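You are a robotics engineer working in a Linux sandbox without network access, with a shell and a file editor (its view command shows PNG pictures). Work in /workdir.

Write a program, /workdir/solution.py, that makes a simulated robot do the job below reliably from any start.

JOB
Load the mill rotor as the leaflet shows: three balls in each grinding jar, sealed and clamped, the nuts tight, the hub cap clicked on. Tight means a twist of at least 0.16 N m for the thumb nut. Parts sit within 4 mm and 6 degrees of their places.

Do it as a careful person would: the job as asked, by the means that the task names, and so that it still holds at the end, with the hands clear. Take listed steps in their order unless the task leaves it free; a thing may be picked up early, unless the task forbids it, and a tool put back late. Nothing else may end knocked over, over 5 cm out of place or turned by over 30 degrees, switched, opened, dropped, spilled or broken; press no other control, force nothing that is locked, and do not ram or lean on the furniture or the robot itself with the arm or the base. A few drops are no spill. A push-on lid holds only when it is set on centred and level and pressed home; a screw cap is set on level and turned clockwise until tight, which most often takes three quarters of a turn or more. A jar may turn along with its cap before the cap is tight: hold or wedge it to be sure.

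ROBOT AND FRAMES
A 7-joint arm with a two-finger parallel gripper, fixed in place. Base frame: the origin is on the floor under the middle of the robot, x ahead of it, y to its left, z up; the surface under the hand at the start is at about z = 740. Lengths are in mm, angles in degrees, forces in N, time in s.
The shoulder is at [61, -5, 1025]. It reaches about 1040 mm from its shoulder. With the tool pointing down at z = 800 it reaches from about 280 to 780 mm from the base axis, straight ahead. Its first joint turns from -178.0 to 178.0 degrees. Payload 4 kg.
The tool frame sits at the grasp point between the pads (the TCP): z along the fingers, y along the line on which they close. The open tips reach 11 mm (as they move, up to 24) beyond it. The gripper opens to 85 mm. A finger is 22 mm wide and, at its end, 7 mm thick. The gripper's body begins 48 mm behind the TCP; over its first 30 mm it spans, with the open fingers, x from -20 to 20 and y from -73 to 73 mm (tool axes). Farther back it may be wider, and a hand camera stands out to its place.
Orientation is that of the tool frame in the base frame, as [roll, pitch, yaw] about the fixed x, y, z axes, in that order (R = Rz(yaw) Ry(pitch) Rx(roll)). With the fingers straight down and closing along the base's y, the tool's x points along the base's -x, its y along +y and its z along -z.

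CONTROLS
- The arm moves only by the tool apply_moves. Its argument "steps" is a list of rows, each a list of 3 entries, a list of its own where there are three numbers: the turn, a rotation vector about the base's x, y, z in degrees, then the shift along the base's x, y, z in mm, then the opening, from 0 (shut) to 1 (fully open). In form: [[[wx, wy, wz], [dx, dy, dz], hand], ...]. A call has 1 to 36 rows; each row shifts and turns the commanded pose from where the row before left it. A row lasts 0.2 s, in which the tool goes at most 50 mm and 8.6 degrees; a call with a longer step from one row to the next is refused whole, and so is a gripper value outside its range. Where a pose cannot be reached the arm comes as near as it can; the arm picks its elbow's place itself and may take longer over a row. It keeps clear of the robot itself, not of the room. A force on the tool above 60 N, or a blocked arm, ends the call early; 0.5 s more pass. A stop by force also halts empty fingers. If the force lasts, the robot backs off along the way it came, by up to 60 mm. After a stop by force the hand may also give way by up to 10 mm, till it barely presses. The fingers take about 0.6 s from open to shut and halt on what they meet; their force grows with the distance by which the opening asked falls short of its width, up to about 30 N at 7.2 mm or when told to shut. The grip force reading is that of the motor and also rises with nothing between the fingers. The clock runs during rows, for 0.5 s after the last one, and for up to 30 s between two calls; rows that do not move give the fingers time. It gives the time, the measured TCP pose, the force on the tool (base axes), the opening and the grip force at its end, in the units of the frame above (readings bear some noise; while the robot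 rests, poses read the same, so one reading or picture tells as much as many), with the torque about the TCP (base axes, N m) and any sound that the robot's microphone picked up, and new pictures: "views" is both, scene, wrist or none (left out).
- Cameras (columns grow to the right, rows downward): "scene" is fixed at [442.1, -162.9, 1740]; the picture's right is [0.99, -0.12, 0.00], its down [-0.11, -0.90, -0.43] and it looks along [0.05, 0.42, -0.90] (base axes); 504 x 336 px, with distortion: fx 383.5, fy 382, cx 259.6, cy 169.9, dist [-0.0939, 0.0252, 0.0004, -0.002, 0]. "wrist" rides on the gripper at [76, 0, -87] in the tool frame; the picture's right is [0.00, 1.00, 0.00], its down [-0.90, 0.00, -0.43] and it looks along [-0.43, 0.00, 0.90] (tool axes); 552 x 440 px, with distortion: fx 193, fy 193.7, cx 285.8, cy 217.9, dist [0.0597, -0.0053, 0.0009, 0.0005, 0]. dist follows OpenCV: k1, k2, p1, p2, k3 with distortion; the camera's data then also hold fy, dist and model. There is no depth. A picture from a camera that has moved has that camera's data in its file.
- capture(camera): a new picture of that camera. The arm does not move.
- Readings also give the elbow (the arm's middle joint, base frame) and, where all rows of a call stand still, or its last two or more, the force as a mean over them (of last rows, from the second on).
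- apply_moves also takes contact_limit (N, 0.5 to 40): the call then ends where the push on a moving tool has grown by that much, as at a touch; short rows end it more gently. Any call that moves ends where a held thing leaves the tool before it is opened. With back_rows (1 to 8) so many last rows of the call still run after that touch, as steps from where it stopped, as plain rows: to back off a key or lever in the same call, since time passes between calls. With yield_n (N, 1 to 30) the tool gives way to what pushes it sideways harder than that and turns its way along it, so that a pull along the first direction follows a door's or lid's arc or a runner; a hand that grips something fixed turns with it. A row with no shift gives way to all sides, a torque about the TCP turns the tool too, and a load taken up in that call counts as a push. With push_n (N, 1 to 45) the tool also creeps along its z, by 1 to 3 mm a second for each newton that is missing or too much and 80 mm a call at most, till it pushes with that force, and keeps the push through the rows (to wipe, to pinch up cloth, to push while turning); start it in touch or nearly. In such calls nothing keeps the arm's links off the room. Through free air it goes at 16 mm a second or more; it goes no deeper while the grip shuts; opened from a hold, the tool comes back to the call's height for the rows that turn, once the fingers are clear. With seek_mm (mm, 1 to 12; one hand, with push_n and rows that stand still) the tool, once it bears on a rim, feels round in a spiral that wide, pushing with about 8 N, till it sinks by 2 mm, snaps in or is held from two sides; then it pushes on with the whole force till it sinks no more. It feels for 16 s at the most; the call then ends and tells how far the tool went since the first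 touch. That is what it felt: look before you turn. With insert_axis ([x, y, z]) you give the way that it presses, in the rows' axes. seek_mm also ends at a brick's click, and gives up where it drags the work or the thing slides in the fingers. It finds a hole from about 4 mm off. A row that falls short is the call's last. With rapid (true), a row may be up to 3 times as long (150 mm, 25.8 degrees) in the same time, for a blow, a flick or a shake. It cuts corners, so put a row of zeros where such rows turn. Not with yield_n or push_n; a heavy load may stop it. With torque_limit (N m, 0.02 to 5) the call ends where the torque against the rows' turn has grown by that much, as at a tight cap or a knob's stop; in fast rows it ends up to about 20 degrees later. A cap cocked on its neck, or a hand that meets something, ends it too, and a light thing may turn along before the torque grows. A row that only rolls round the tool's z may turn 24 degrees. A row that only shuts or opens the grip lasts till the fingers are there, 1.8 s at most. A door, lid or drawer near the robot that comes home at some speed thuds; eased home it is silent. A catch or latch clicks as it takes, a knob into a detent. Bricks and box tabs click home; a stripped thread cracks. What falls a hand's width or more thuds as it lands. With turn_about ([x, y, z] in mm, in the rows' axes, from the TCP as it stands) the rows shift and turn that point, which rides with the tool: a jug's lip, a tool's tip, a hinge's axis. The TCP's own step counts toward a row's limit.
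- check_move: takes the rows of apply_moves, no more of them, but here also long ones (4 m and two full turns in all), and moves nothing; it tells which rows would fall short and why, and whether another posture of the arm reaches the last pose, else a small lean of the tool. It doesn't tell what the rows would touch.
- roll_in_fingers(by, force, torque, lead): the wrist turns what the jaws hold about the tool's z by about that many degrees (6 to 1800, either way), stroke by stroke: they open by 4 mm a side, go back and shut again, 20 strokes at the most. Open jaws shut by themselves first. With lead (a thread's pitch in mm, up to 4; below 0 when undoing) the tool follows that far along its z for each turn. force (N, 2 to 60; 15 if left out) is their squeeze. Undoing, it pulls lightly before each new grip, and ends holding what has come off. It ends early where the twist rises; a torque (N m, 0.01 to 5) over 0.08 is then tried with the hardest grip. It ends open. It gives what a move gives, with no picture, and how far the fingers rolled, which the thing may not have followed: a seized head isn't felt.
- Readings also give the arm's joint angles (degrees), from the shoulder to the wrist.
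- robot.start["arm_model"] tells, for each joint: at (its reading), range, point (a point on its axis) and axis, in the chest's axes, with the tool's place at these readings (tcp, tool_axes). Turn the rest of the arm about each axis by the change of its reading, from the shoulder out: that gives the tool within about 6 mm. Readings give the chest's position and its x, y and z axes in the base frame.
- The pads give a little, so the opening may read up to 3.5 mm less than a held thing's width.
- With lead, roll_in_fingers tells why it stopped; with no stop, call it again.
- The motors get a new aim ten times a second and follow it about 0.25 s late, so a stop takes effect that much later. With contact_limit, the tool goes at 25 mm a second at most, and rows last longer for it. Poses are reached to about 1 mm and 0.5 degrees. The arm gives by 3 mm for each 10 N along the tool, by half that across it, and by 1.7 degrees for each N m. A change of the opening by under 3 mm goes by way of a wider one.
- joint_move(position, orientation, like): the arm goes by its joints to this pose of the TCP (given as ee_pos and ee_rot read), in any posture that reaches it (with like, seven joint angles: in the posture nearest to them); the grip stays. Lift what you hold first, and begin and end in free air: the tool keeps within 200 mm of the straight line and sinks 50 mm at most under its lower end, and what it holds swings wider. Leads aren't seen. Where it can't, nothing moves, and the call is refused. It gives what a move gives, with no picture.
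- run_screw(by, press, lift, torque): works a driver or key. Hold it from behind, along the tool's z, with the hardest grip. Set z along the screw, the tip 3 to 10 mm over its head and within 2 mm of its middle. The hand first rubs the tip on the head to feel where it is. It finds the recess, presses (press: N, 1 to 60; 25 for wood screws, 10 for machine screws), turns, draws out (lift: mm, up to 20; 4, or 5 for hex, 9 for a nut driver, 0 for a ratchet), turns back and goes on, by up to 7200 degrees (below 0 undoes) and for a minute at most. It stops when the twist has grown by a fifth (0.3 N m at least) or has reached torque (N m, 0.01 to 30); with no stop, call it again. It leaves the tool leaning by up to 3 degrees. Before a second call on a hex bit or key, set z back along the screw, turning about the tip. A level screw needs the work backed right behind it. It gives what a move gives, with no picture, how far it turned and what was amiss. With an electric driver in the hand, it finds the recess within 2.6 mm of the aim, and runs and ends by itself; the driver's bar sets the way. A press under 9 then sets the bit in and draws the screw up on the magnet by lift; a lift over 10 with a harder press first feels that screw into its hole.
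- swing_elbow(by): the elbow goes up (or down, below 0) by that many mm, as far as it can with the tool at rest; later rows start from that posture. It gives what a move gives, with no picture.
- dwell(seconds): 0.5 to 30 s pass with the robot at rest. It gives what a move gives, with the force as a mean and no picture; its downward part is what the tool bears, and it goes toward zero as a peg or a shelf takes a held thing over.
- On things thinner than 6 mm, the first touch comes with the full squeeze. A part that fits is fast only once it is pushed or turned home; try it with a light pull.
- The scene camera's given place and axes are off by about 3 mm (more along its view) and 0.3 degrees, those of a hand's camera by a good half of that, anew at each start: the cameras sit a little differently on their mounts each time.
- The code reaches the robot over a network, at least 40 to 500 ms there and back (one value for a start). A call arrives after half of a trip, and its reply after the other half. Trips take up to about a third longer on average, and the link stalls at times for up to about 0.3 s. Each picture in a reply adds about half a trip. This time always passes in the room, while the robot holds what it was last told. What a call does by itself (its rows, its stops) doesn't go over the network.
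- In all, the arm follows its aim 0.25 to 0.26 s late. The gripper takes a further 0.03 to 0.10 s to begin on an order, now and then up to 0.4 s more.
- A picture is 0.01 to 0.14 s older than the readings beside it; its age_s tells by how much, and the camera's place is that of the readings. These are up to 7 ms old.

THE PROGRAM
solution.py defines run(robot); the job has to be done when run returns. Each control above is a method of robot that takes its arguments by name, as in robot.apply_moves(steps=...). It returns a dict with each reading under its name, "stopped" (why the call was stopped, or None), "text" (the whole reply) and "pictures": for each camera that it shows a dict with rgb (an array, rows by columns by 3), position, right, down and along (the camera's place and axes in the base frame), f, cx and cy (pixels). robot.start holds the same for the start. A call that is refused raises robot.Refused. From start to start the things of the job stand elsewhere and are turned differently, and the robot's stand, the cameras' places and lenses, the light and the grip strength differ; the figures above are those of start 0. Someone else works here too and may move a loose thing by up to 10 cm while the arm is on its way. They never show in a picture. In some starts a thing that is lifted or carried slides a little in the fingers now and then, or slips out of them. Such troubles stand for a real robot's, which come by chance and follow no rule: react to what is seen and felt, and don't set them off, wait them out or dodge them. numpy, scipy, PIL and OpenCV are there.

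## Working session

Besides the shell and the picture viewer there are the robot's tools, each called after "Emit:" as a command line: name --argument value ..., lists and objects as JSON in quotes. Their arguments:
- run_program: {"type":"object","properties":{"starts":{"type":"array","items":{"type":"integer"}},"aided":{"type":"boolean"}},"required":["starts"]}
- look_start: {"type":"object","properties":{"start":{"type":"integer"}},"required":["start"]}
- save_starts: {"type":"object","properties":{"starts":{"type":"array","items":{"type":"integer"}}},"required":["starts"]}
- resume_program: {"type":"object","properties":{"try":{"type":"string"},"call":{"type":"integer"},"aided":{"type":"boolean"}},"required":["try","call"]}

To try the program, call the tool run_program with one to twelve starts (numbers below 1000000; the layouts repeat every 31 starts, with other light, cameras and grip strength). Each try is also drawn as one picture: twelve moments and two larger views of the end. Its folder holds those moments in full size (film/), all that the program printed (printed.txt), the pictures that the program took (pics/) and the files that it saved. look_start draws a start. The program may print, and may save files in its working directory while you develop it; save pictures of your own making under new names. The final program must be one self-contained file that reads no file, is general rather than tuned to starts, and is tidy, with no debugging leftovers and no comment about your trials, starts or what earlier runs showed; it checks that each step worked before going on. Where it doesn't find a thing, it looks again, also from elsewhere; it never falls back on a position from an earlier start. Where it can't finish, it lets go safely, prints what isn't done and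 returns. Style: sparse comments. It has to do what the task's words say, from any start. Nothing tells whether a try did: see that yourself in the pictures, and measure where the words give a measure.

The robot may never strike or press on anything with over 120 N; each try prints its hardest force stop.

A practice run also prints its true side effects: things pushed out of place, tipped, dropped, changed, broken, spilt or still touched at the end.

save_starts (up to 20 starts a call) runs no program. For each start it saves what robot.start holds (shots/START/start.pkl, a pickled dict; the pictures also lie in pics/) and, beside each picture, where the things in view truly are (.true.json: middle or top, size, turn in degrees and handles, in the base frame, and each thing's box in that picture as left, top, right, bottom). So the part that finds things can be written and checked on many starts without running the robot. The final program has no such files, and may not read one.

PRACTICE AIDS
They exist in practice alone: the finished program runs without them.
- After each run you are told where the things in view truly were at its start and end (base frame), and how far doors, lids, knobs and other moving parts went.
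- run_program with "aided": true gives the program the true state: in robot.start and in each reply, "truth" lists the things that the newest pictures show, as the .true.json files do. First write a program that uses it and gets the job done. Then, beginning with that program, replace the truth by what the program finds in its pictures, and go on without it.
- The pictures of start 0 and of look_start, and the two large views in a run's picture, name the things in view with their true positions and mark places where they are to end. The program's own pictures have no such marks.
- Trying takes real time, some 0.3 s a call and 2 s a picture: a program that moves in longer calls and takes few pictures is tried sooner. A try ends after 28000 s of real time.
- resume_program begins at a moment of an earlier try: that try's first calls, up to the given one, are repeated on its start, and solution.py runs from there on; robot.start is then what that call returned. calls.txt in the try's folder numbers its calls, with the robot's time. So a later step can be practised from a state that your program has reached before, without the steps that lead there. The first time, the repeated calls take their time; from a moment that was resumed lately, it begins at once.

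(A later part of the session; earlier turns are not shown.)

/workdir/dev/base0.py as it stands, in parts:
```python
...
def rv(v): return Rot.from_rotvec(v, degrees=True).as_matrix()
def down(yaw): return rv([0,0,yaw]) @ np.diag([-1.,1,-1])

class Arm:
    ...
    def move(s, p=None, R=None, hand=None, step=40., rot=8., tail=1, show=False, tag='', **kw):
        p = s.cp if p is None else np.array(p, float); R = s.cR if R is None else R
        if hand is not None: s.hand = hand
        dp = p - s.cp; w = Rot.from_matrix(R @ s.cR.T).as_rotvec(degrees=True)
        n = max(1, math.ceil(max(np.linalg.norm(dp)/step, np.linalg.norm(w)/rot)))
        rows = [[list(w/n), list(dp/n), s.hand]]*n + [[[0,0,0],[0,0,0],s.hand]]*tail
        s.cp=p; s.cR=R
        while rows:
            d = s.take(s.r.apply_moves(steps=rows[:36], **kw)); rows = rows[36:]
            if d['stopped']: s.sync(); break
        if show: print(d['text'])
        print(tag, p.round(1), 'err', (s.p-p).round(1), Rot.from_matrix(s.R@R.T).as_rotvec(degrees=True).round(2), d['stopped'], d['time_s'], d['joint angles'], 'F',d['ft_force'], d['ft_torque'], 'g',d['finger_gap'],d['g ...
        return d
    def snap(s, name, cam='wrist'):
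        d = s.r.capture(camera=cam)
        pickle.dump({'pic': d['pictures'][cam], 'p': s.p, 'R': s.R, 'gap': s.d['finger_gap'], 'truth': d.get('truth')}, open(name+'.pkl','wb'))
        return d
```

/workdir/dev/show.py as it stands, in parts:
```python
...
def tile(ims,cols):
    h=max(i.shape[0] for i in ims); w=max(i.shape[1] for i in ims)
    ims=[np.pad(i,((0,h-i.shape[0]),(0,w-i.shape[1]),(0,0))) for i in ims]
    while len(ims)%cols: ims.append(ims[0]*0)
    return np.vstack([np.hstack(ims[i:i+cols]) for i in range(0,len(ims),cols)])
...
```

View /workdir/v/a.png

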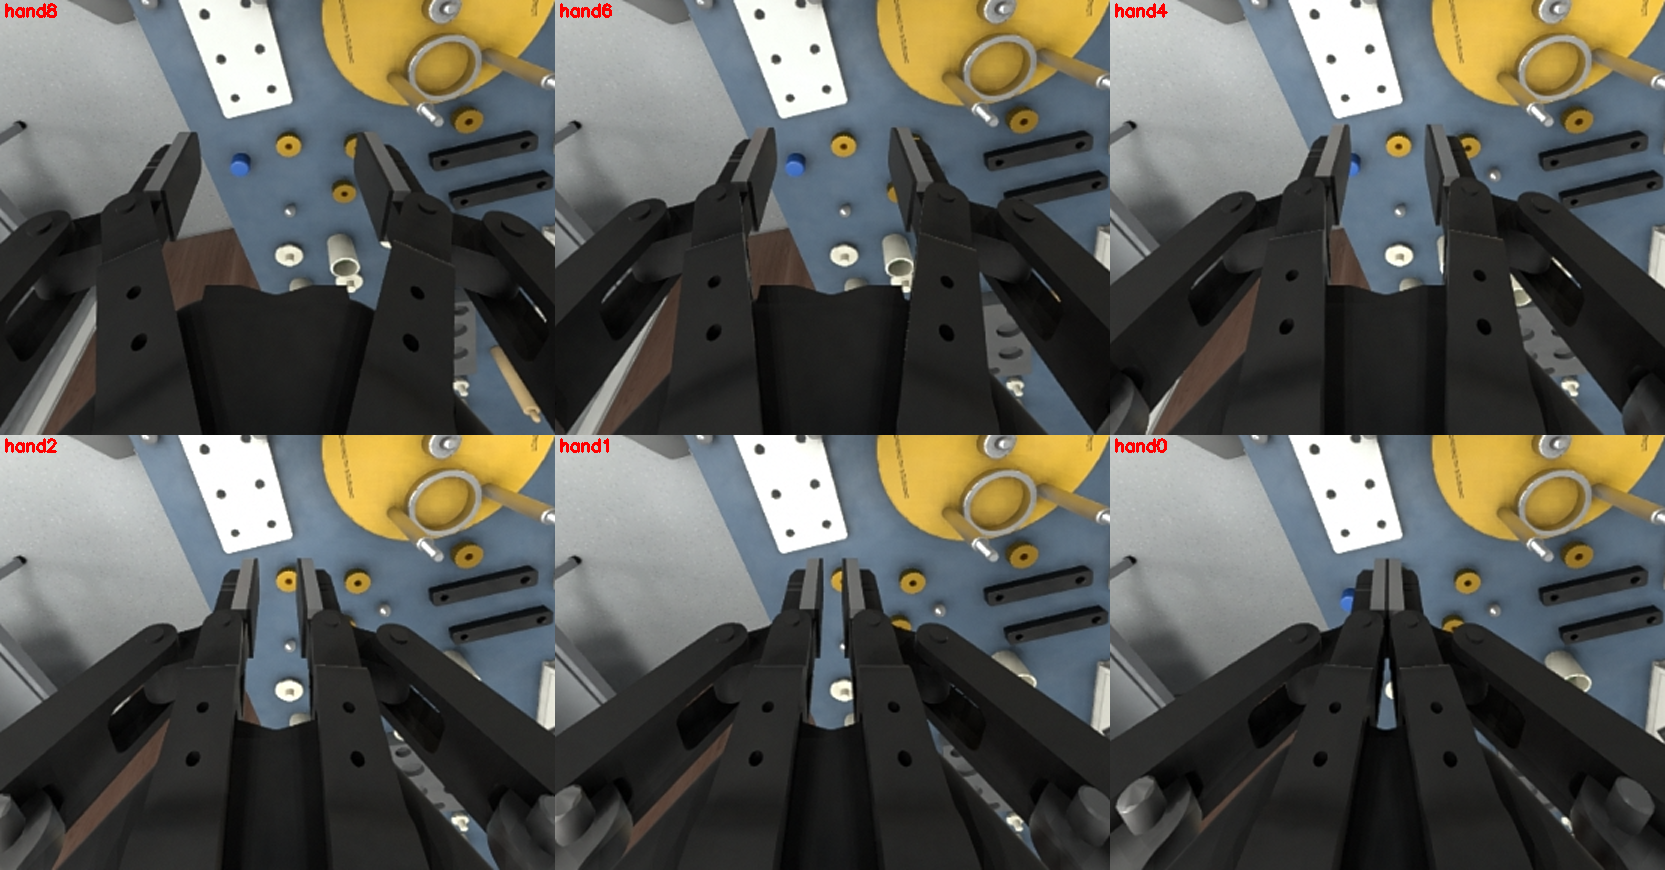

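View /workdir/v/b.png

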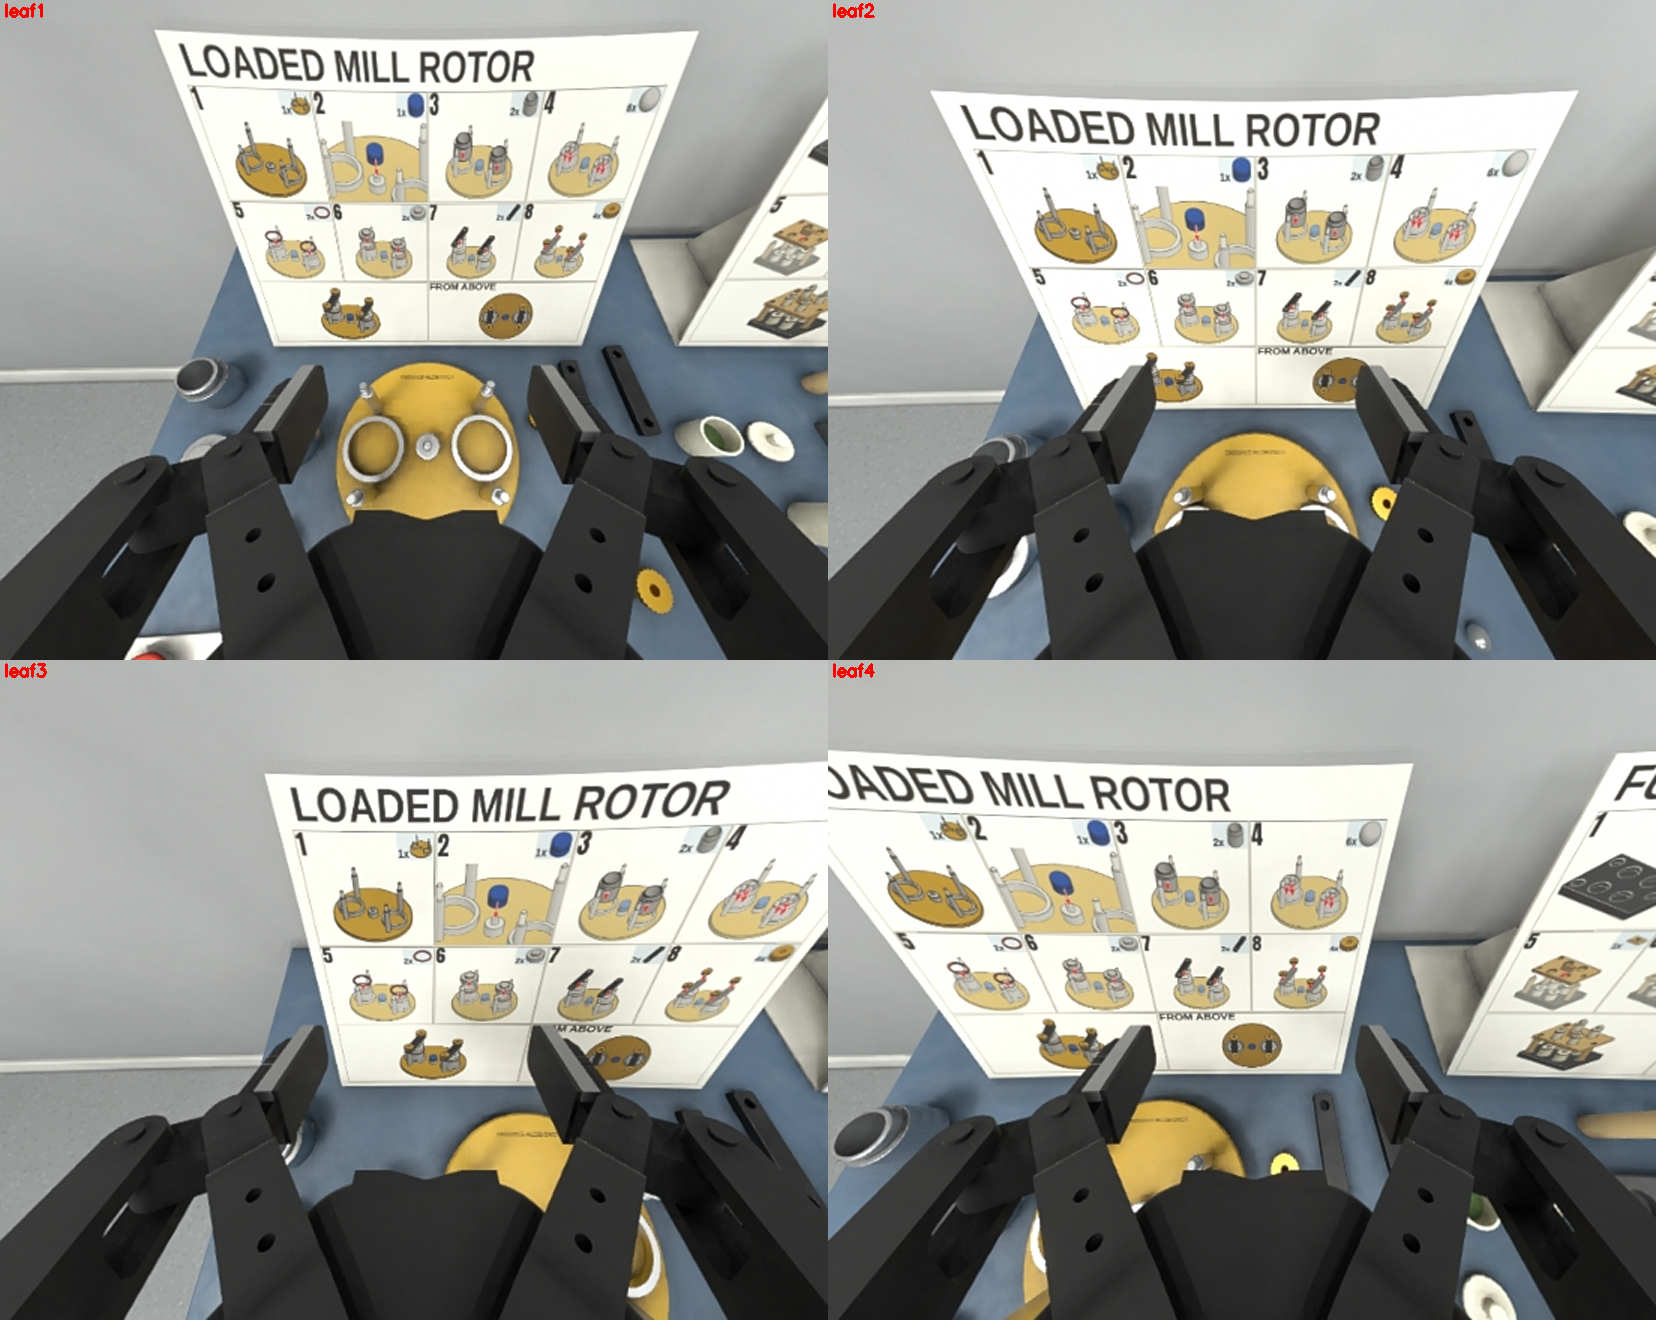

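```bash
cd /workdir && cat > dev/vis0.py <<'EOF'
import pickle, numpy as np, cv2
from scipy.spatial.transform import Rotation as Rot
from scipy.optimize import least_squares
from scipy.ndimage import map_coordinates
class View:
    def __init__(s, f, fix=np.zeros(6)):
        d=pickle.load(open(f,'rb')); pic=d['pic']; s.d=d; s.pic=pic
        s.rgb=pic['rgb']; s.C0=np.array(pic['position'],float); s.A0=np.array([pic['right'],pic['down'],pic['along']],float).T
        u,_,vt=np.linalg.svd(s.A0); s.A0=u@vt
        s.set(fix); s.img=cv2.GaussianBlur(s.rgb.astype(np.float32),(0,0),0.6)
    def set(s,fix):
        s.C=s.C0+s.A0@fix[:3]; s.A=s.A0@Rot.from_rotvec(np.radians(fix[3:])).as_matrix()
    def proj(s,P):
        q=(np.asarray(P,float)-s.C)@s.A; x=q[...,0]/q[...,2]; y=q[...,1]/q[...,2]
        k1,k2,p1,p2,k3=s.pic['dist']; r=x*x+y*y; g=1+r*(k1+r*(k2+r*k3))
        return np.stack([s.pic['f']*(x*g+2*p1*x*y+p2*(r+2*x*x))+s.pic['cx'], s.pic['fy']*(y*g+p1*(r+2*y*y)+2*p2*x*y)+s.pic['cy']],-1)
    def ray(s,uv):
        K=np.array([[s.pic['f'],0,s.pic['cx']],[0,s.pic['fy'],s.pic['cy']],[0,0,1]])
        n=cv2.undistortPoints(np.array(uv,float).reshape(-1,1,2),K,np.array(s.pic['dist'],float)).reshape(-1,2)
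        d=np.c_[n,np.ones(len(n))]@s.A.T; return d/np.linalg.norm(d,axis=1)[:,None]
    def plane(s,o,ex,ey,hw,hh,res):
        a=np.arange(-hw,hw+1e-6,res); b=np.arange(hh,-hh-1e-6,-res)
        P=np.array(o)+a[None,:,None]*np.array(ex)+b[:,None,None]*np.array(ey)
        uv=s.proj(P).astype(np.float32)
        return cv2.remap(s.rgb,uv[...,0],uv[...,1],cv2.INTER_CUBIC)
def tri(vs,uvs):
    M=np.zeros((3,3)); b=np.zeros(3)
    for v,uv in zip(vs,uvs):
        d=v.ray([uv])[0]; Q=np.eye(3)-np.outer(d,d); M+=Q; b+=Q@v.C
    P=np.linalg.solve(M,b); return P,[np.round(v.proj(P)-uv,1) for v,uv in zip(vs,uvs)]
def grid(im,res,hw,hh,step=10):
    im=np.ascontiguousarray(im[:,:,::-1])
    ov=im.copy()
    for a in range(-int(hw//step)*step,int(hw)+1,step):
        x=int(round((a+hw)/res)); cv2.line(ov,(x,0),(x,im.shape[0]),(0,0,255) if a==0 else (0,255,0),1); cv2.putText(im,str(a),(x+2,12),0,.4,(0,0,255),1); cv2.putText(ov,str(a),(x+2,12),0,.4,(0,0,255),1)
    for a in range(-int(hh//step)*step,int(hh)+1,step):
        y=int(round((hh-a)/res)); cv2.line(ov,(0,y),(im.shape[1],y),(0,0,255) if a==0 else (0,255,0),1); cv2.putText(im,str(a),(2,y-2),0,.4,(0,0,255),1); cv2.putText(ov,str(a),(2,y-2),0,.4,(0,0,255),1)
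    return cv2.addWeighted(im,.7,ov,.3,0)
EOF
cat > /tmp/a.py <<'EOF'
import sys; sys.path.insert(0,'dev')
from vis0 import *; from show import tile
R='runs/005_start0/'
# silhouettes on the vertical plane through the axis, facing the camera
def side(f,c,hw,hh,z,res=.15):
    v=View(R+f+'.pkl'); d=np.array([c[0],c[1],0])-v.C*[1,1,0]; d/=np.linalg.norm(d); ex=np.array([d[1],-d[0],0])
    return grid(v.plane([c[0],c[1],z],ex,[0,0,1],hw,hh,res),res,hw,hh)
def top(f,c,hw,z,res=.15,yaw=0):
    v=View(R+f+'.pkl'); a=np.radians(yaw)
    return grid(v.plane([c[0],c[1],z],[np.cos(a),np.sin(a),0],[-np.sin(a),np.cos(a),0],hw,hw,res),res,hw,hw)
cv2.imwrite('v/a.png',tile([top('rot0',(604,254),105,764,.25,-45),top('rot2',(604,254),105,764,.25,-45),top('rot1',(604,254),105,764,.25,-45),top('rot3',(604,254),105,764,.25,-45)],2))
EOF
python3 /tmp/a.py
```

```text
(no output)
```

View /workdir/v/a.png

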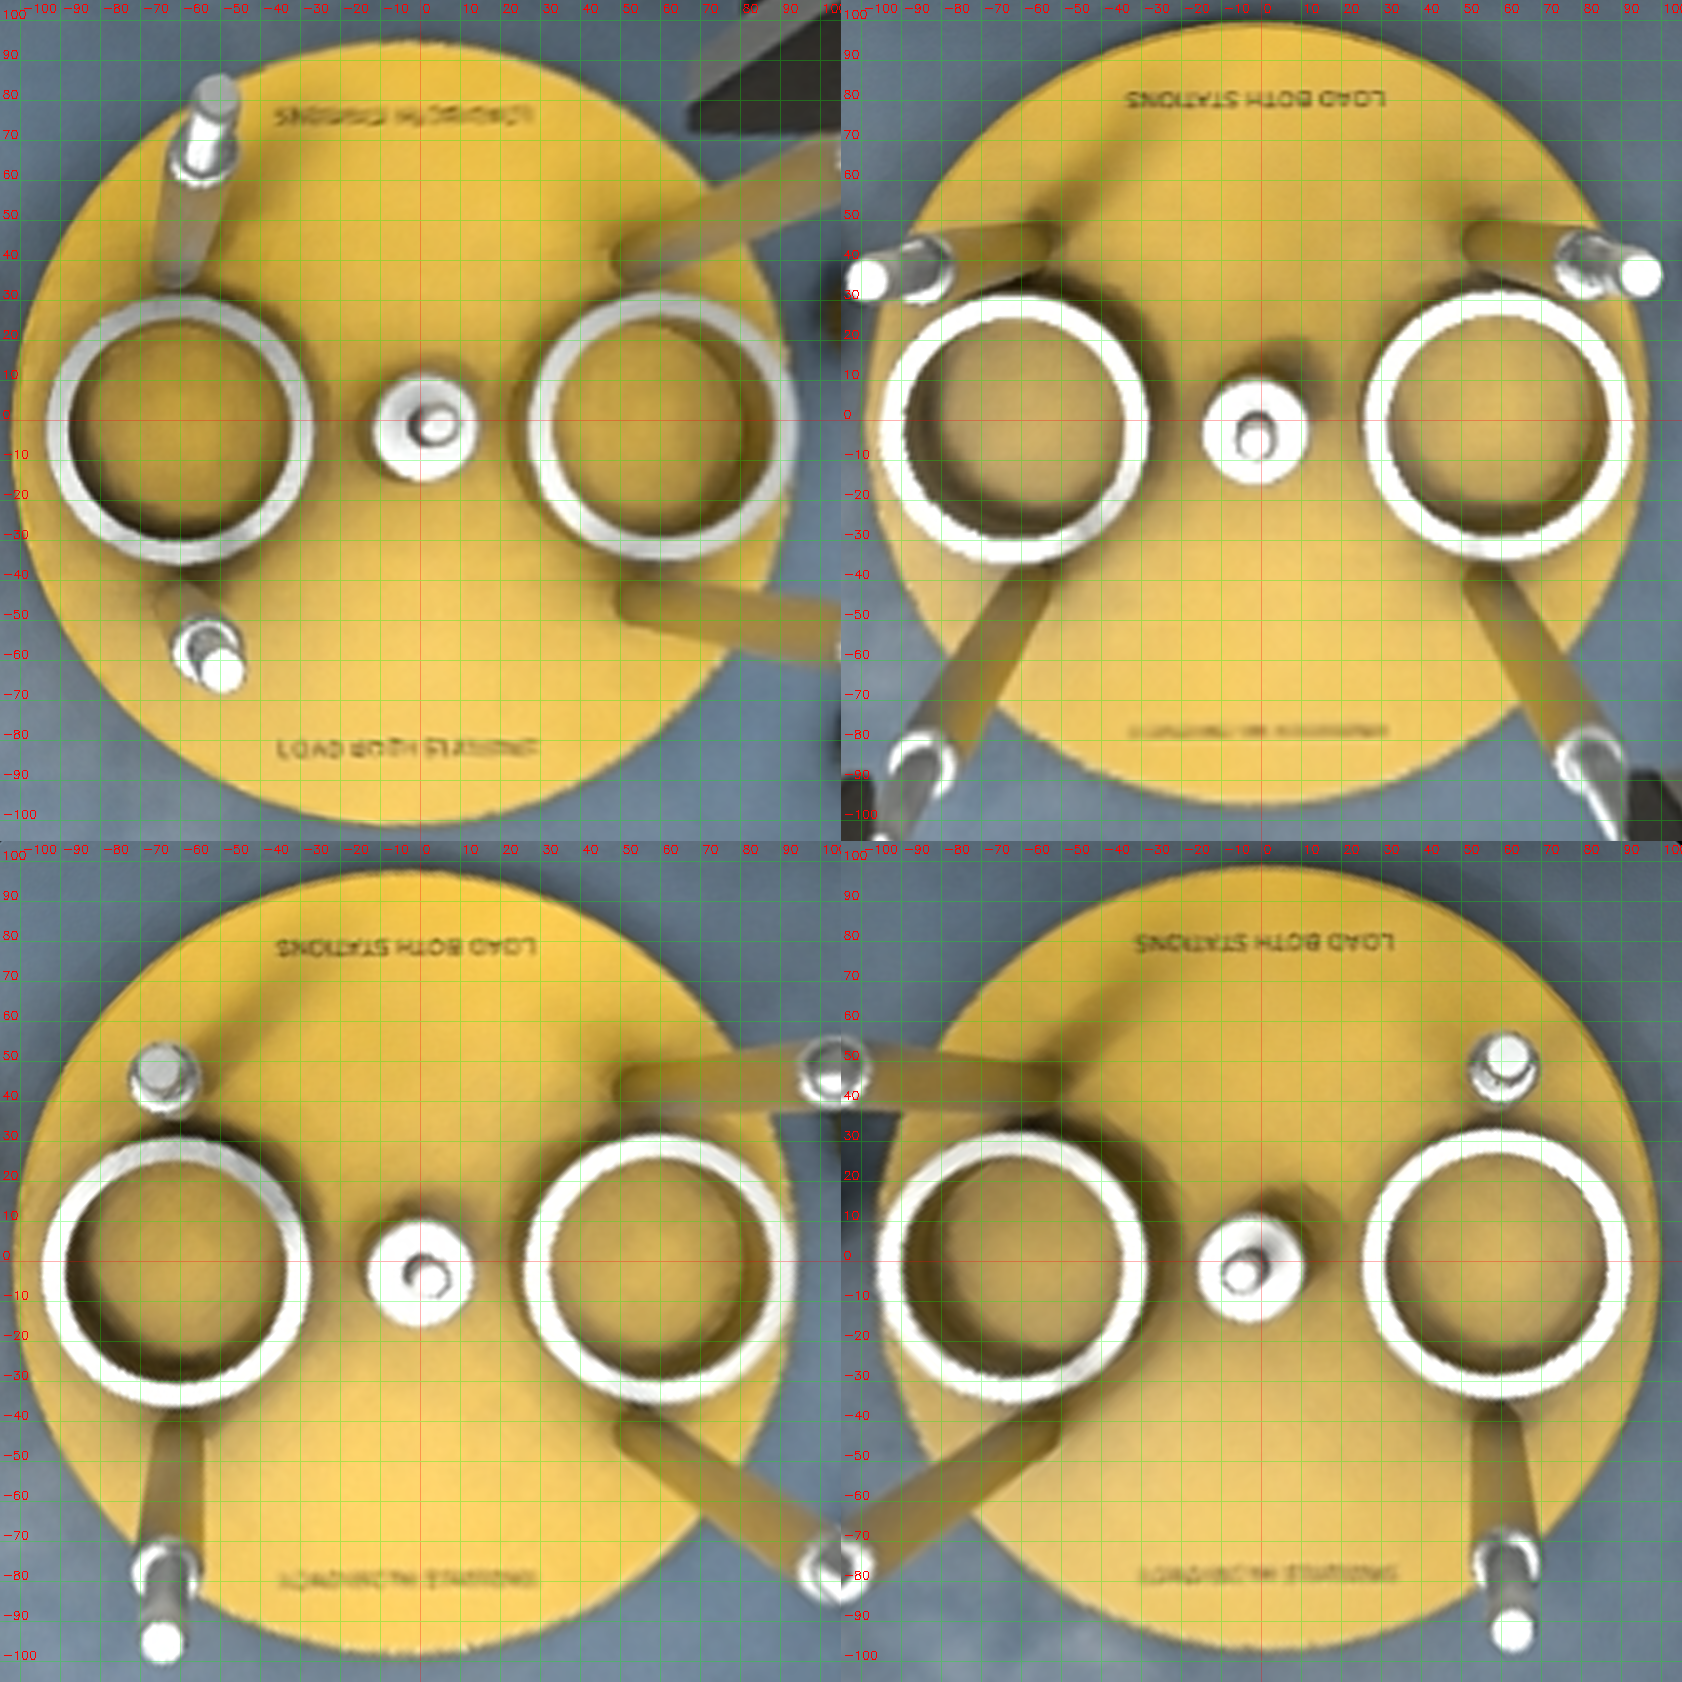

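```bash
cd /workdir && cat >> dev/vis0.py <<'EOF'
def circ(c,r,n=None,a0=0,a1=360):
    n=n or int(np.clip(r*3,16,90)); t=np.radians(np.linspace(a0,a1,n,endpoint=False))
    u=np.c_[np.cos(t),np.sin(t),0*t]; return np.array(c)+r*u, np.c_[-u[:,1],u[:,0],0*t]
def edges(v,P,T,w):
    uv=v.proj(P); t=v.proj(P+0.1*T)-uv; t/=np.linalg.norm(t,axis=1)[:,None]; n=np.c_[t[:,1],-t[:,0]]
    s=np.arange(-w-.5,w+.51,.25); pts=uv[:,None]+s[None,:,None]*n[:,None]
    prof=cv2.remap(v.img,pts[...,0].astype(np.float32),pts[...,1].astype(np.float32),cv2.INTER_CUBIC)
    g=np.linalg.norm(prof[:,2:]-prof[:,:-2],axis=2)*2; s=s[1:-1]
    k=np.argmax(g,1); ok=(k>0)&(k<len(s)-1); k=np.clip(k,1,len(s)-2); i=np.arange(len(k))
    a,b,c=g[i,k-1],g[i,k],g[i,k+1]; off=s[k]+.25*np.clip((a-c)/(2*(a-2*b+c)-1e-9),-1,1)
    ok&=(b>8)&(uv[:,0]>3)&(uv[:,1]>3)&(uv[:,0]<v.rgb.shape[1]-4)&(uv[:,1]<v.rgb.shape[0]-4)
    return uv+off[:,None]*n,n,ok
def bundle(views,model,par,free,ws=(3,2,1.5,1.2,1.,1.),fix=None,fitfix=True):
    x=np.r_[[par[k] for k in free],np.zeros(6) if fix is None else fix]; f0=x[-6:].copy()
    def un(x):
        p=dict(par); p.update(zip(free,x)); 
        for v in views: v.set(x[-6:] if fitfix else f0)
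        return p
    for w in ws:
        p=un(x); obs=[edges(v,*model(p,v),w) for v in views]
        def res(x):
            p=un(x); return np.concatenate([(((v.proj(model(p,v)[0])-q)*n).sum(1))[ok] for v,(q,n,ok) in zip(views,obs)]+[(x[-6:]-f0)*[.1,.1,.1,1,1,1]])
        r=least_squares(res,x,loss='cauchy',f_scale=.3); x=r.x
    cov=np.linalg.pinv(r.jac.T@r.jac)*.3**2
    p=un(x); print('med res',np.median(abs(r.fun)).round(3),'fix',x[-6:].round(2),np.sqrt(np.diag(cov))[-6:].round(2)); print({k:(round(float(p[k]),2),round(float(s),2)) for k,s in zip(free,np.sqrt(np.diag(cov)))})
    return p,x[-6:]
def overlay(v,P,box=None,k=4):
    uv=v.proj(P); 
    if box is None: box=np.r_[uv.min(0)-8,uv.max(0)+8].astype(int)
    x0,y0,x1,y1=np.clip(box,0,[552,440,552,440]); im=cv2.resize(v.rgb[y0:y1,x0:x1,::-1],None,fx=k,fy=k,interpolation=cv2.INTER_CUBIC)
    for u in uv: cv2.circle(im,tuple(np.round(((u-[x0,y0]+.5)*k-.5)*16).astype(int)),12,(255,0,255),-1,cv2.LINE_AA,4)
    return im
def cat(L): return np.vstack([l[0] for l in L]),np.vstack([l[1] for l in L])
EOF
cat > /tmp/a.py <<'EOF'
import sys; sys.path.insert(0,'dev')
from vis0 import *; from show import tile
R='runs/005_start0/'
vs=[View(R+f'rot{k}.pkl') for k in range(6)]
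def model(p,v):
    a=np.radians(p['yaw']); ex=np.array([np.cos(a),np.sin(a),0]); ey=np.array([-ex[1],ex[0],0]); c=np.array([p['x'],p['y'],0]); Z=np.array([0,0,1.])
    L=[circ(c+Z*p['zd'],p['rd'],90),circ(c+Z*p['zh'],p['rh'],30),circ(c+Z*p['zp'],p['rp'],16)]
    for s in (-1,1):
        L+=[circ(c+s*p['ds']*ex+Z*p['zs'],p['ri'],70),circ(c+s*p['ds']*ex+Z*p['zs'],p['ro'],70)]
        for t in (-1,1):
            L+=[circ(c+s*p['dx']*ex+t*p['dy']*ey+Z*p['zt'],p['rt'],16),circ(c+s*p['dx']*ex+t*p['dy']*ey+Z*p['zq'],p['rq'],20)]
    return cat(L)
par=dict(x=602,y=254.5,yaw=-45,zd=752,rd=100,zh=770,rh=13,zp=778,rp=4,ds=60,zs=766,ri=27,ro=33,dx=60,dy=45,zt=856,rt=3.5,zq=835,rq=6)
p,fix=bundle(vs,model,par,list(par),ws=(3,3,2,2,1.5,1.2,1,1))
cv2.imwrite('v/a.png',tile([overlay(v,model(p,v)[0],k=3.5) for v in vs[:4]],2))
EOF
python3 /tmp/a.py
```

```text
med res 0.179 fix [13.99 -0.22  0.55  0.04 -4.24  9.  ] [2.34 2.17 2.83 0.03 0.78 1.65]
{'x': (605.13, 0.46), 'y': (250.99, 0.66), 'yaw': (-54.58, 1.82), 'zd': (746.53, 6.23), 'rd': (105.23, 2.48), 'zh': (764.68, 5.87), 'rh': (12.99, 0.31), 'zp': (773.63, 5.69), 'rp': (3.47, 0.11), 'ds': (60.98, 1.45), 'zs': (761.38, 5.93), 'ri': (28.11, 0.66), 'ro': (33.88, 0.8), 'dx': (60.8, 1.45), 'dy': (45.13, 1.08), 'zt': (846.26, 4.31), 'rt': (3.16, 0.08), 'zq': (826.34, 4.67), 'rq': (5.92, 0.14)}
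```

View /workdir/v/a.png

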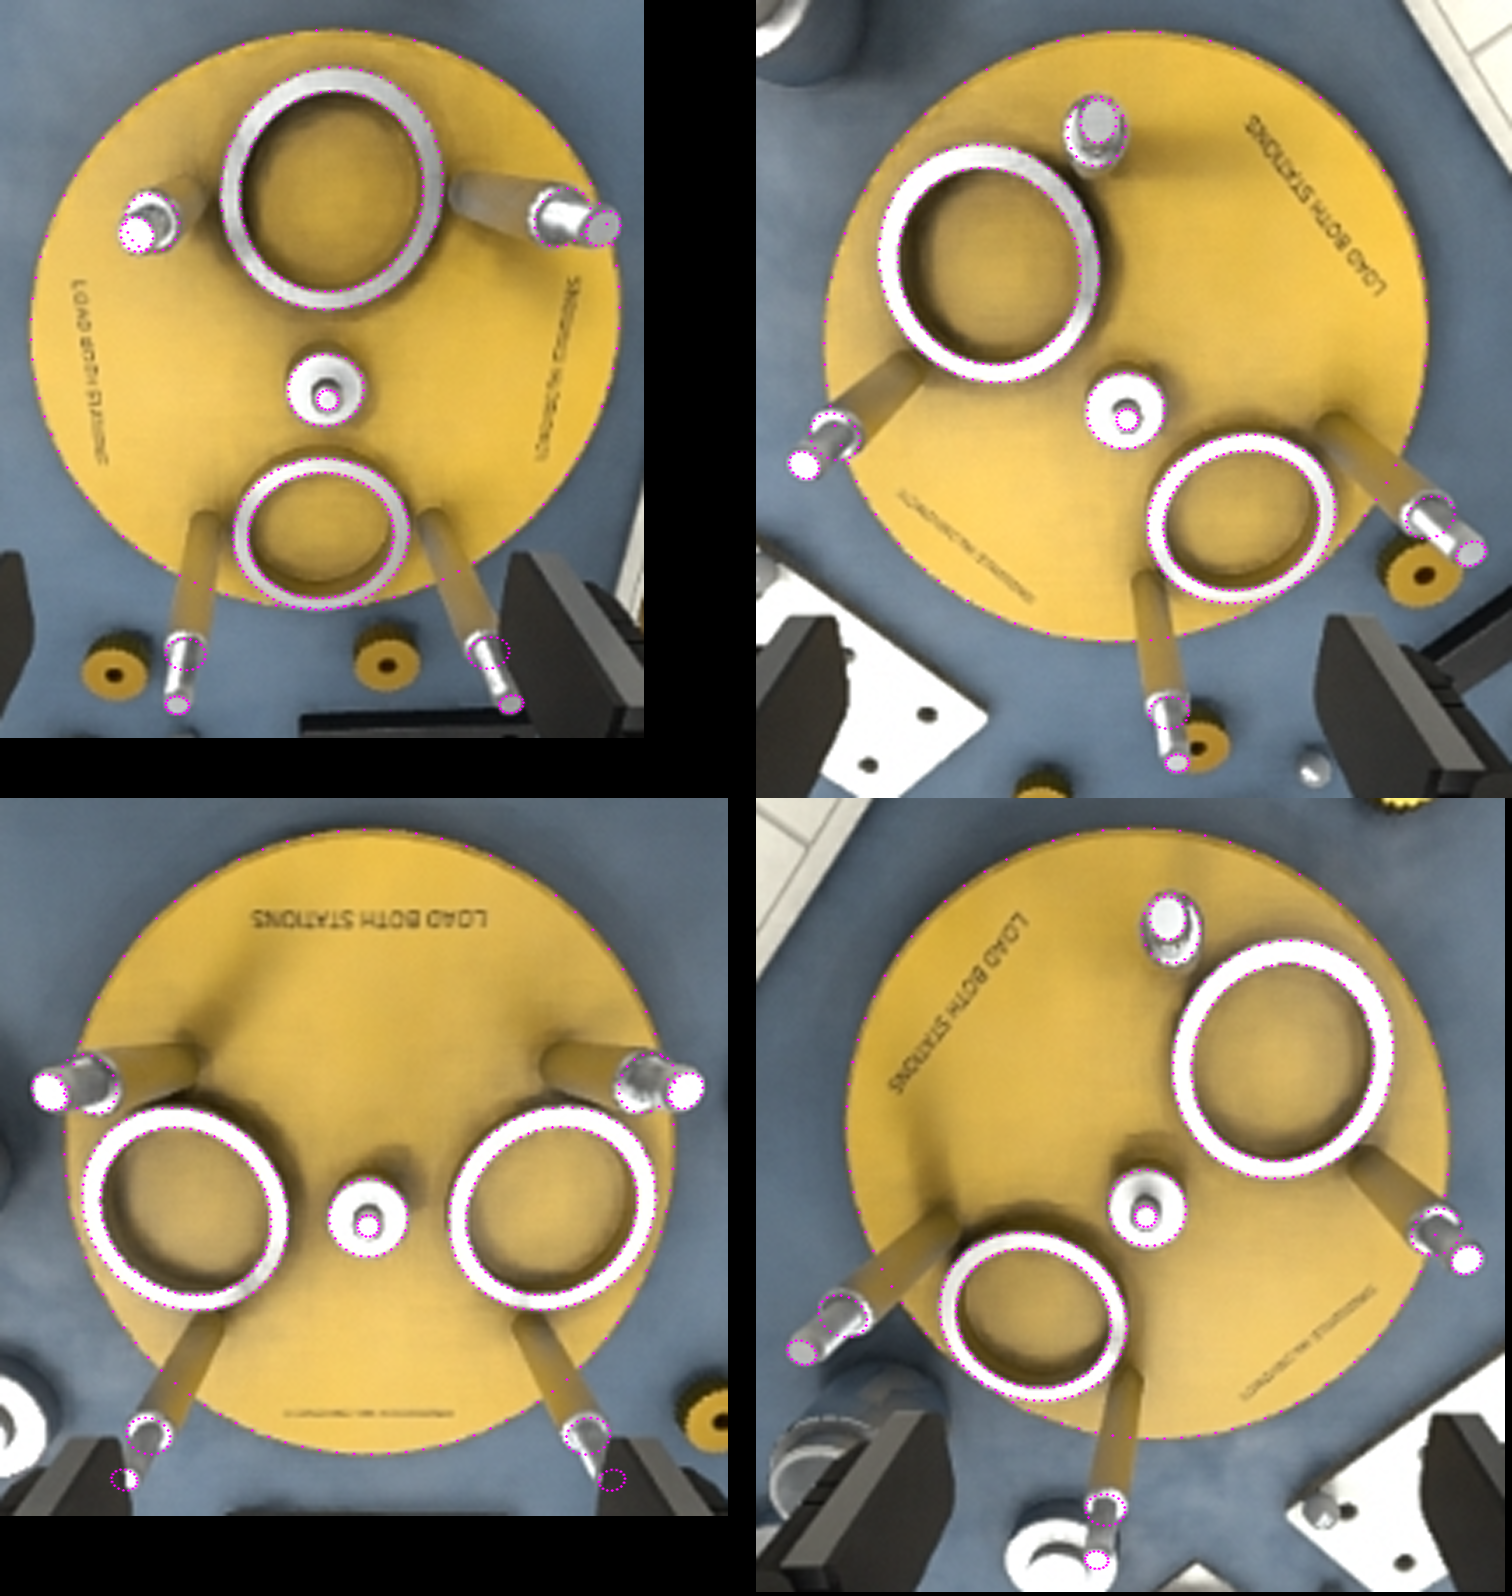

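```bash
cd /workdir && sed -i "s#^vs=.*#vs=[View(R+f'rot{k}.pkl') for k in range(6)]+[View('runs/004_start0/'+f+'.pkl') for f in ('rot0','rot1','rot2','rot3','over0')]+[View(R+'leaf1.pkl')]#; s#zd=752,rd=100,zh=770,rh=13,zp=778,rp=4#zd=751,rd=102,zh=769,rh=13,zp=778,rp=3.4#; s#zt=856,rt=3.5,zq=835#zt=853,rt=3.2,zq=833#" /tmp/a.py && cat >> /tmp/a.py <<'EOF'
for v in vs:
    p2,_=bundle([v],model,p,['x','y','yaw'],ws=(1.5,1),fix=fix,fitfix=False)
EOF
python3 /tmp/a.py | grep -v "^med res.*\[0.*\]$" 
```

```text
{'x': (602.21, 0.01), 'y': (253.01, 0.01), 'yaw': (-44.54, 0.02), 'zd': (762.23, 0.12), 'rd': (100.1, 0.06), 'zh': (779.06, 0.16), 'rh': (12.42, 0.04), 'zp': (786.98, 0.25), 'rp': (3.43, 0.06), 'ds': (58.0, 0.03), 'zs': (776.24, 0.1), 'ri': (26.75, 0.02), 'ro': (32.2, 0.02), 'dx': (57.92, 0.04), 'dy': (42.95, 0.03), 'zt': (856.77, 0.09), 'rt': (2.99, 0.02), 'zq': (835.26, 0.1), 'rq': (6.09, 0.02)}
med res 0.167 fix [ 0.57  3.48 -1.91  0.01  0.06 -0.07] [3.  3.  3.  0.3 0.3 0.3]
{'x': (602.14, 0.03), 'y': (252.98, 0.03), 'yaw': (-44.58, 0.03)}
med res 0.165 fix [ 0.57  3.48 -1.91  0.01  0.06 -0.07] [3.  3.  3.  0.3 0.3 0.3]
{'x': (602.13, 0.03), 'y': (253.02, 0.03), 'yaw': (-44.52, 0.03)}
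med res 0.191 fix [ 0.57  3.48 -1.91  0.01  0.06 -0.07] [3.  3.  3.  0.3 0.3 0.3]
{'x': (602.45, 0.03), 'y': (253.06, 0.03), 'yaw': (-44.53, 0.03)}
med res 0.179 fix [ 0.57  3.48 -1.91  0.01  0.06 -0.07] [3.  3.  3.  0.3 0.3 0.3]
{'x': (602.23, 0.03), 'y': (253.08, 0.03), 'yaw': (-44.51, 0.03)}
med res 0.166 fix [ 0.57  3.48 -1.91  0.01  0.06 -0.07] [3.  3.  3.  0.3 0.3 0.3]
{'x': (602.14, 0.03), 'y': (252.99, 0.03), 'yaw': (-44.52, 0.03)}
med res 0.195 fix [ 0.57  3.48 -1.91  0.01  0.06 -0.07] [3.  3.  3.  0.3 0.3 0.3]
{'x': (602.28, 0.03), 'y': (252.96, 0.03), 'yaw': (-44.54, 0.03)}
med res 0.164 fix [ 0.57  3.48 -1.91  0.01  0.06 -0.07] [3.  3.  3.  0.3 0.3 0.3]
{'x': (602.22, 0.04), 'y': (253.15, 0.04), 'yaw': (-44.55, 0.04)}
med res 0.182 fix [ 0.57  3.48 -1.91  0.01  0.06 -0.07] [3.  3.  3.  0.3 0.3 0.3]
{'x': (602.04, 0.03), 'y': (253.07, 0.03), 'yaw': (-44.52, 0.03)}
med res 0.177 fix [ 0.57  3.48 -1.91  0.01  0.06 -0.07] [3.  3.  3.  0.3 0.3 0.3]
{'x': (602.41, 0.03), 'y': (252.8, 0.03), 'yaw': (-44.56, 0.03)}
med res 0.223 fix [ 0.57  3.48 -1.91  0.01  0.06 -0.07] [3.  3.  3.  0.3 0.3 0.3]
{'x': (602.12, 0.04), 'y': (253.06, 0.05), 'yaw': (-44.58, 0.05)}
med res 0.203 fix [ 0.57  3.48 -1.91  0.01  0.06 -0.07] [3.  3.  3.  0.3 0.3 0.3]
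{'x': (602.24, 0.07), 'y': (252.85, 0.06), 'yaw': (-44.61, 0.07)}
med res 0.163 fix [ 0.57  3.48 -1.91  0.01  0.06 -0.07] [3.  3.  3.  0.3 0.3 0.3]
{'x': (602.22, 0.04), 'y': (253.01, 0.04), 'yaw': (-44.55, 0.04)}
```

```bash
cd /workdir && cat > /tmp/a.py <<'EOF'
import sys; sys.path.insert(0,'dev')
from vis0 import *; from show import tile
R='runs/005_start0/'
fix=np.array([ 0.57,3.48,-1.91,0.01,0.06,-0.07])+np.r_[0,.43*.77*-1,.9*.77,0,0,0]
def fit(name,par,keys,ws=(3,2,2,1.5,1,1)):
    vs=[View(R+f'{name}{k}.pkl',fix) for k in range(3)]
    def model(p,v): return cat([circ([p['x'],p['y'],p[z]],p[r],50) for z,r in keys])
    p,_=bundle(vs,model,par,list(par),ws=ws,fix=fix,fitfix=False)
    return [overlay(v,model(p,v)[0],np.r_[v.proj([p['x'],p['y'],p[keys[0][0]]])-[48,58],v.proj([p['x'],p['y'],p[keys[0][0]]])+[48,38]].astype(int),k=3.6) for v in vs]
ims=fit('jar',dict(x=500.5,y=367,z1=795,r1=18,r2=21,z3=787,r3=26),[('z1','r1'),('z1','r2'),('z3','r3')])
ims+=fit('lid',dict(x=427.5,y=298,z1=762,r1=13,z3=752,r3=26.5),[('z1','r1'),('z3','r3')])
ims+=fit('ring',dict(x=374.5,y=235,z1=761,r1=22,r2=27,z3=761,r3=18),[('z1','r1'),('z1','r2'),('z3','r3')])
ims+=fit('cap',dict(x=534.5,y=-3,z1=757,r1=11.5),[('z1','r1')])
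ims+=fit('nut',dict(x=569.5,y=53,z1=756,r1=14,r2=4),[('z1','r1'),('z1','r2')])
cv2.imwrite('v/a.png',tile([ims[3*j+i] for i in range(3) for j in range(5)],5))
EOF
python3 /tmp/a.py | grep -v "^med"
```

```text
{'x': (500.83, 0.03), 'y': (367.47, 0.03), 'z1': (795.23, 0.06), 'r1': (17.72, 0.03), 'r2': (19.99, 0.03), 'z3': (783.6, 0.13), 'r3': (25.81, 0.04)}
{'x': (427.87, 0.04), 'y': (298.22, 0.04), 'z1': (761.75, 0.1), 'r1': (13.37, 0.04), 'z3': (754.14, 0.1), 'r3': (25.21, 0.05)}
{'x': (374.88, 0.03), 'y': (234.74, 0.03), 'z1': (758.81, 0.09), 'r1': (21.52, 0.05), 'r2': (27.33, 0.04), 'z3': (760.32, 0.08), 'r3': (18.01, 0.04)}
{'x': (534.43, 0.06), 'y': (-3.01, 0.07), 'z1': (757.1, 0.1), 'r1': (11.28, 0.05)}
{'x': (569.31, 0.03), 'y': (53.24, 0.03), 'z1': (756.21, 0.05), 'r1': (14.19, 0.03), 'r2': (4.15, 0.03)}
```

View /workdir/v/a.png

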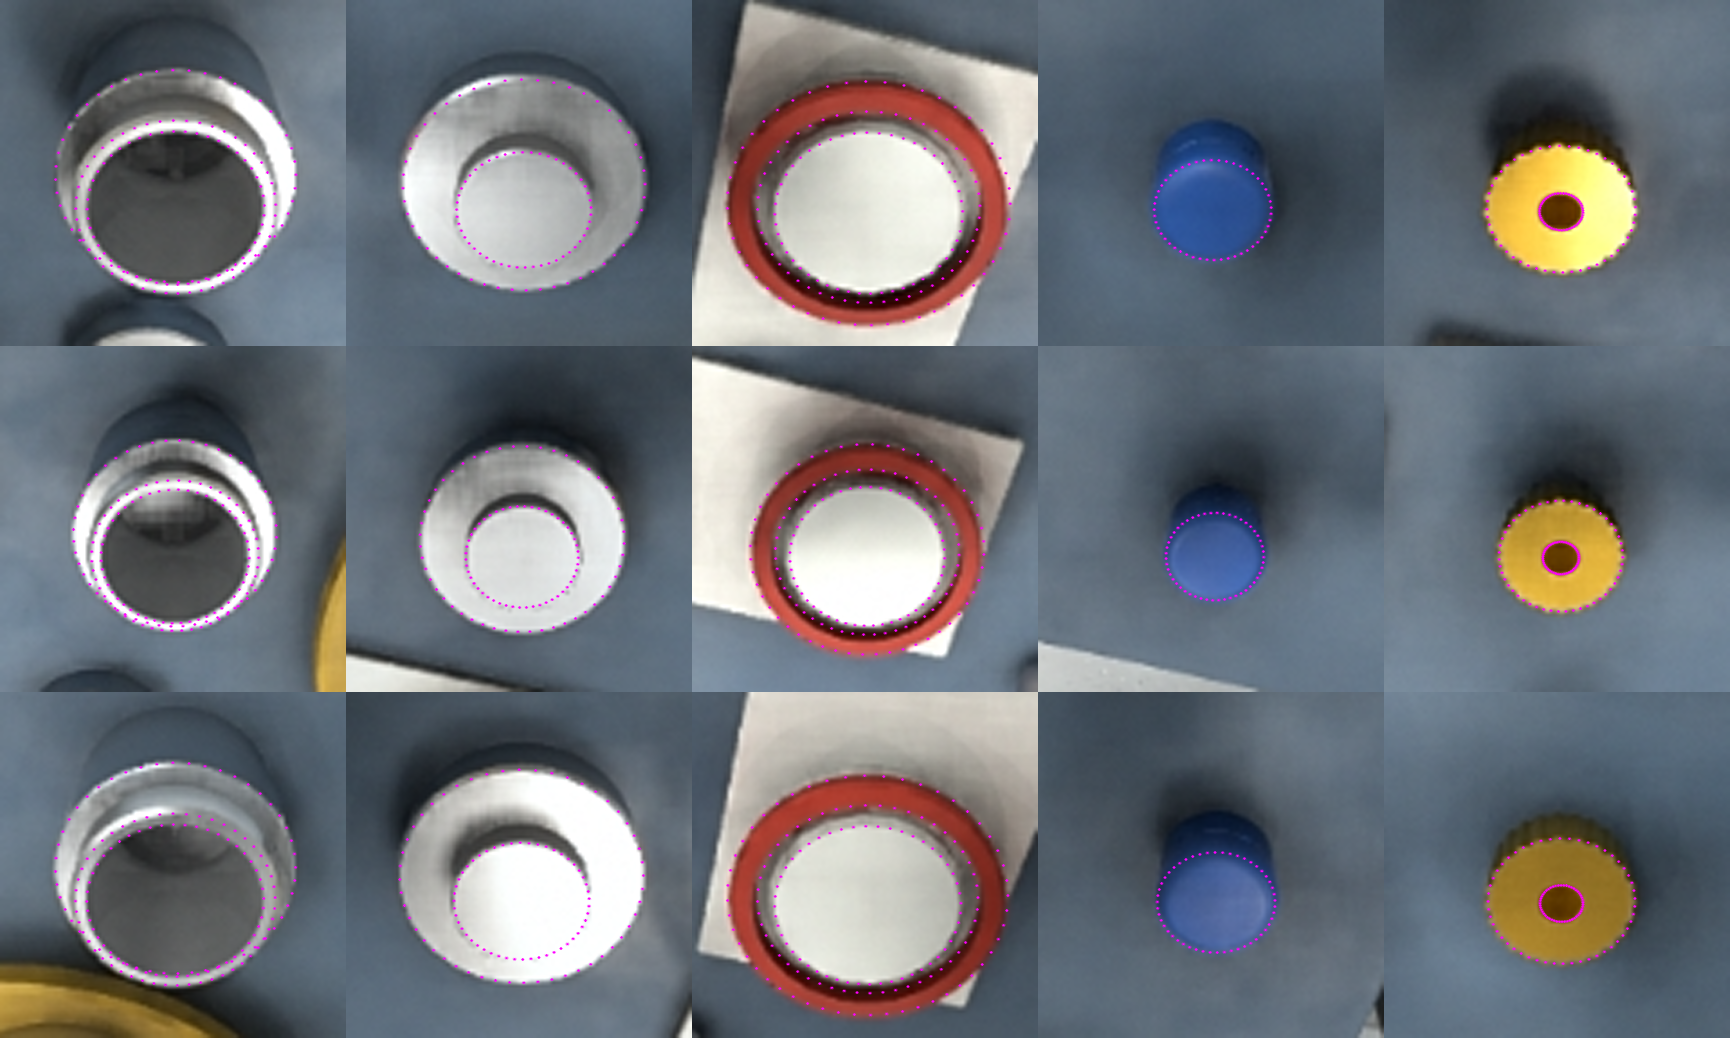

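```bash
cd /workdir && cat > /tmp/a.py <<'EOF'
import sys; sys.path.insert(0,'dev')
from vis0 import *; from show import tile
R='runs/005_start0/'
fix=np.array([ 0.57,3.48,-1.91,0.01,0.06,-0.07])+np.r_[0,.43*.77*-1,.9*.77,0,0,0]
vs=[View(R+'bar0.pkl',fix),View(R+'bar1.pkl',fix),View('runs/004_start0/bar.pkl',fix)]
def model(p,v):
    a=np.radians(p['yaw']); ex=np.array([np.cos(a),np.sin(a),0]); ey=np.array([-ex[1],ex[0],0]); c=np.array([p['x'],p['y'],p['z']])
    L=[circ(c+s*p['d']*ey,p['r'],20) for s in (-1,1)]
    t=np.linspace(-1,1,30)[:,None]
    for s in (-1,1):
        L+=[(c+s*p['w']*ex+t*50*ey,np.tile(ey,(30,1))),(c+s*p['l']*ey+t[::3]*7*ex,np.tile(ex,(10,1)))]
    return cat(L)
par=dict(x=771,y=157,z=752,yaw=-42,d=43,r=5,w=11,l=56)
p,_=bundle(vs,model,par,[k for k in par if k!='z'],fix=fix,fitfix=False)
ims=[overlay(v,model(p,v)[0],k=5) for v in vs]
cv2.imwrite('v/a.png',(255*(tile(ims,3)/255)**.55).astype(np.uint8))
EOF
python3 /tmp/a.py | grep -v "^med"
sed -i 's/^        print(tag, p.round/        log(tag, p.round/; s/if show: print(/if show: log(/' dev/base0.py
cat >> dev/base0.py <<'EOF'
def log(*a):
    with open('log.txt','a') as f: print(*a,file=f)
def tip(g): return 11+math.sqrt(57.15**2-(g/2-5.3)**2)-43.39
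Z=np.array([0,0,1.])
RC=np.array([602.2,253.0,740]); RY=-44.54; EX=rv([0,0,RY])[:,0]; EY=rv([0,0,RY])[:,1]
def exact(a,p,R=None):
    p=np.array(p,float); a.move(p,R,tail=0)
    for i in range(2):
        e=p-a.p
        if np.linalg.norm(e[:2])<.35: break
        a.move(a.cp+e*.8,tail=0,tag='corr')
def pick(a,name,xy,ztip,w,yaw,g=None):
    z=740+ztip+tip(w)
    a.move([*a.cp[:2],max(a.cp[2],920)],tail=0)
    a.move([*xy,920],down(yaw),hand=min(1,(w+14)/85),tail=0); exact(a,[*xy,z+30]); exact(a,[*xy,z])
    a.move(hand=0 if g is None else g,tail=2,tag='grip '+name)
    a.move(a.cp+Z*30); a.snap(name+'_held')
    a.move([*xy,930],tail=0)
EOF
cat dev/base0.py > solution.py; cat >> solution.py <<'EOF'
def run(robot):
    a = Arm(robot)
    a.move([560,130,900], down(-135))
    for g in (85,52,28,0):
        a.move([560,130,740+tip(g)+4],hand=g/85,tail=3)
        a.move(a.cp-Z*8,step=.5,tail=0,contact_limit=3,tag=f'touch {g} {740+tip(g):.1f}',show=g==85)
        a.move(a.cp+Z*15)
    pick(a,'cap',(534.4,-3.0),3,24,-135)
    a.move([*RC[:2],930],down(RY-90)); z=740+38+3+tip(24)
    exact(a,[*RC[:2],z+14]); a.snap('cap_over')
    a.move(a.cp-Z*18,step=1,tail=0,contact_limit=6,tag='cap down',show=True); a.snap('cap_touch')
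    for i in range(8):
        a.move(a.cp-Z*1.2,tag='cap press',show=True)
    a.snap('cap_pressed')
    a.move(hand=.5); a.move(a.cp+Z*40); a.snap('cap_done')
    for k,(xy,s) in enumerate((((500.8,367.5),-1),((474.8,487.3),1))):
        pick(a,f'jar{k}',xy,26,52,-135)
        c=RC+s*58*EX
        a.move([*c[:2],930],down(RY-90)); z=740+22+26+tip(52)
        exact(a,[*c[:2],z+20]); a.snap(f'jar{k}_over')
        a.move(a.cp-Z*24,step=2,tail=0,contact_limit=6,tag=f'jar down {z:.1f}',show=True)
        a.move(hand=62/85); a.move(a.cp+Z*50); a.snap(f'jar{k}_done')
    a.snap('scene','scene')
EOF
```

```text
{'x': (771.17, 0.04), 'y': (157.08, 0.04), 'yaw': (-42.05, 0.06), 'd': (42.75, 0.07), 'r': (5.14, 0.05), 'w': (10.88, 0.04), 'l': (55.28, 0.06)}
```

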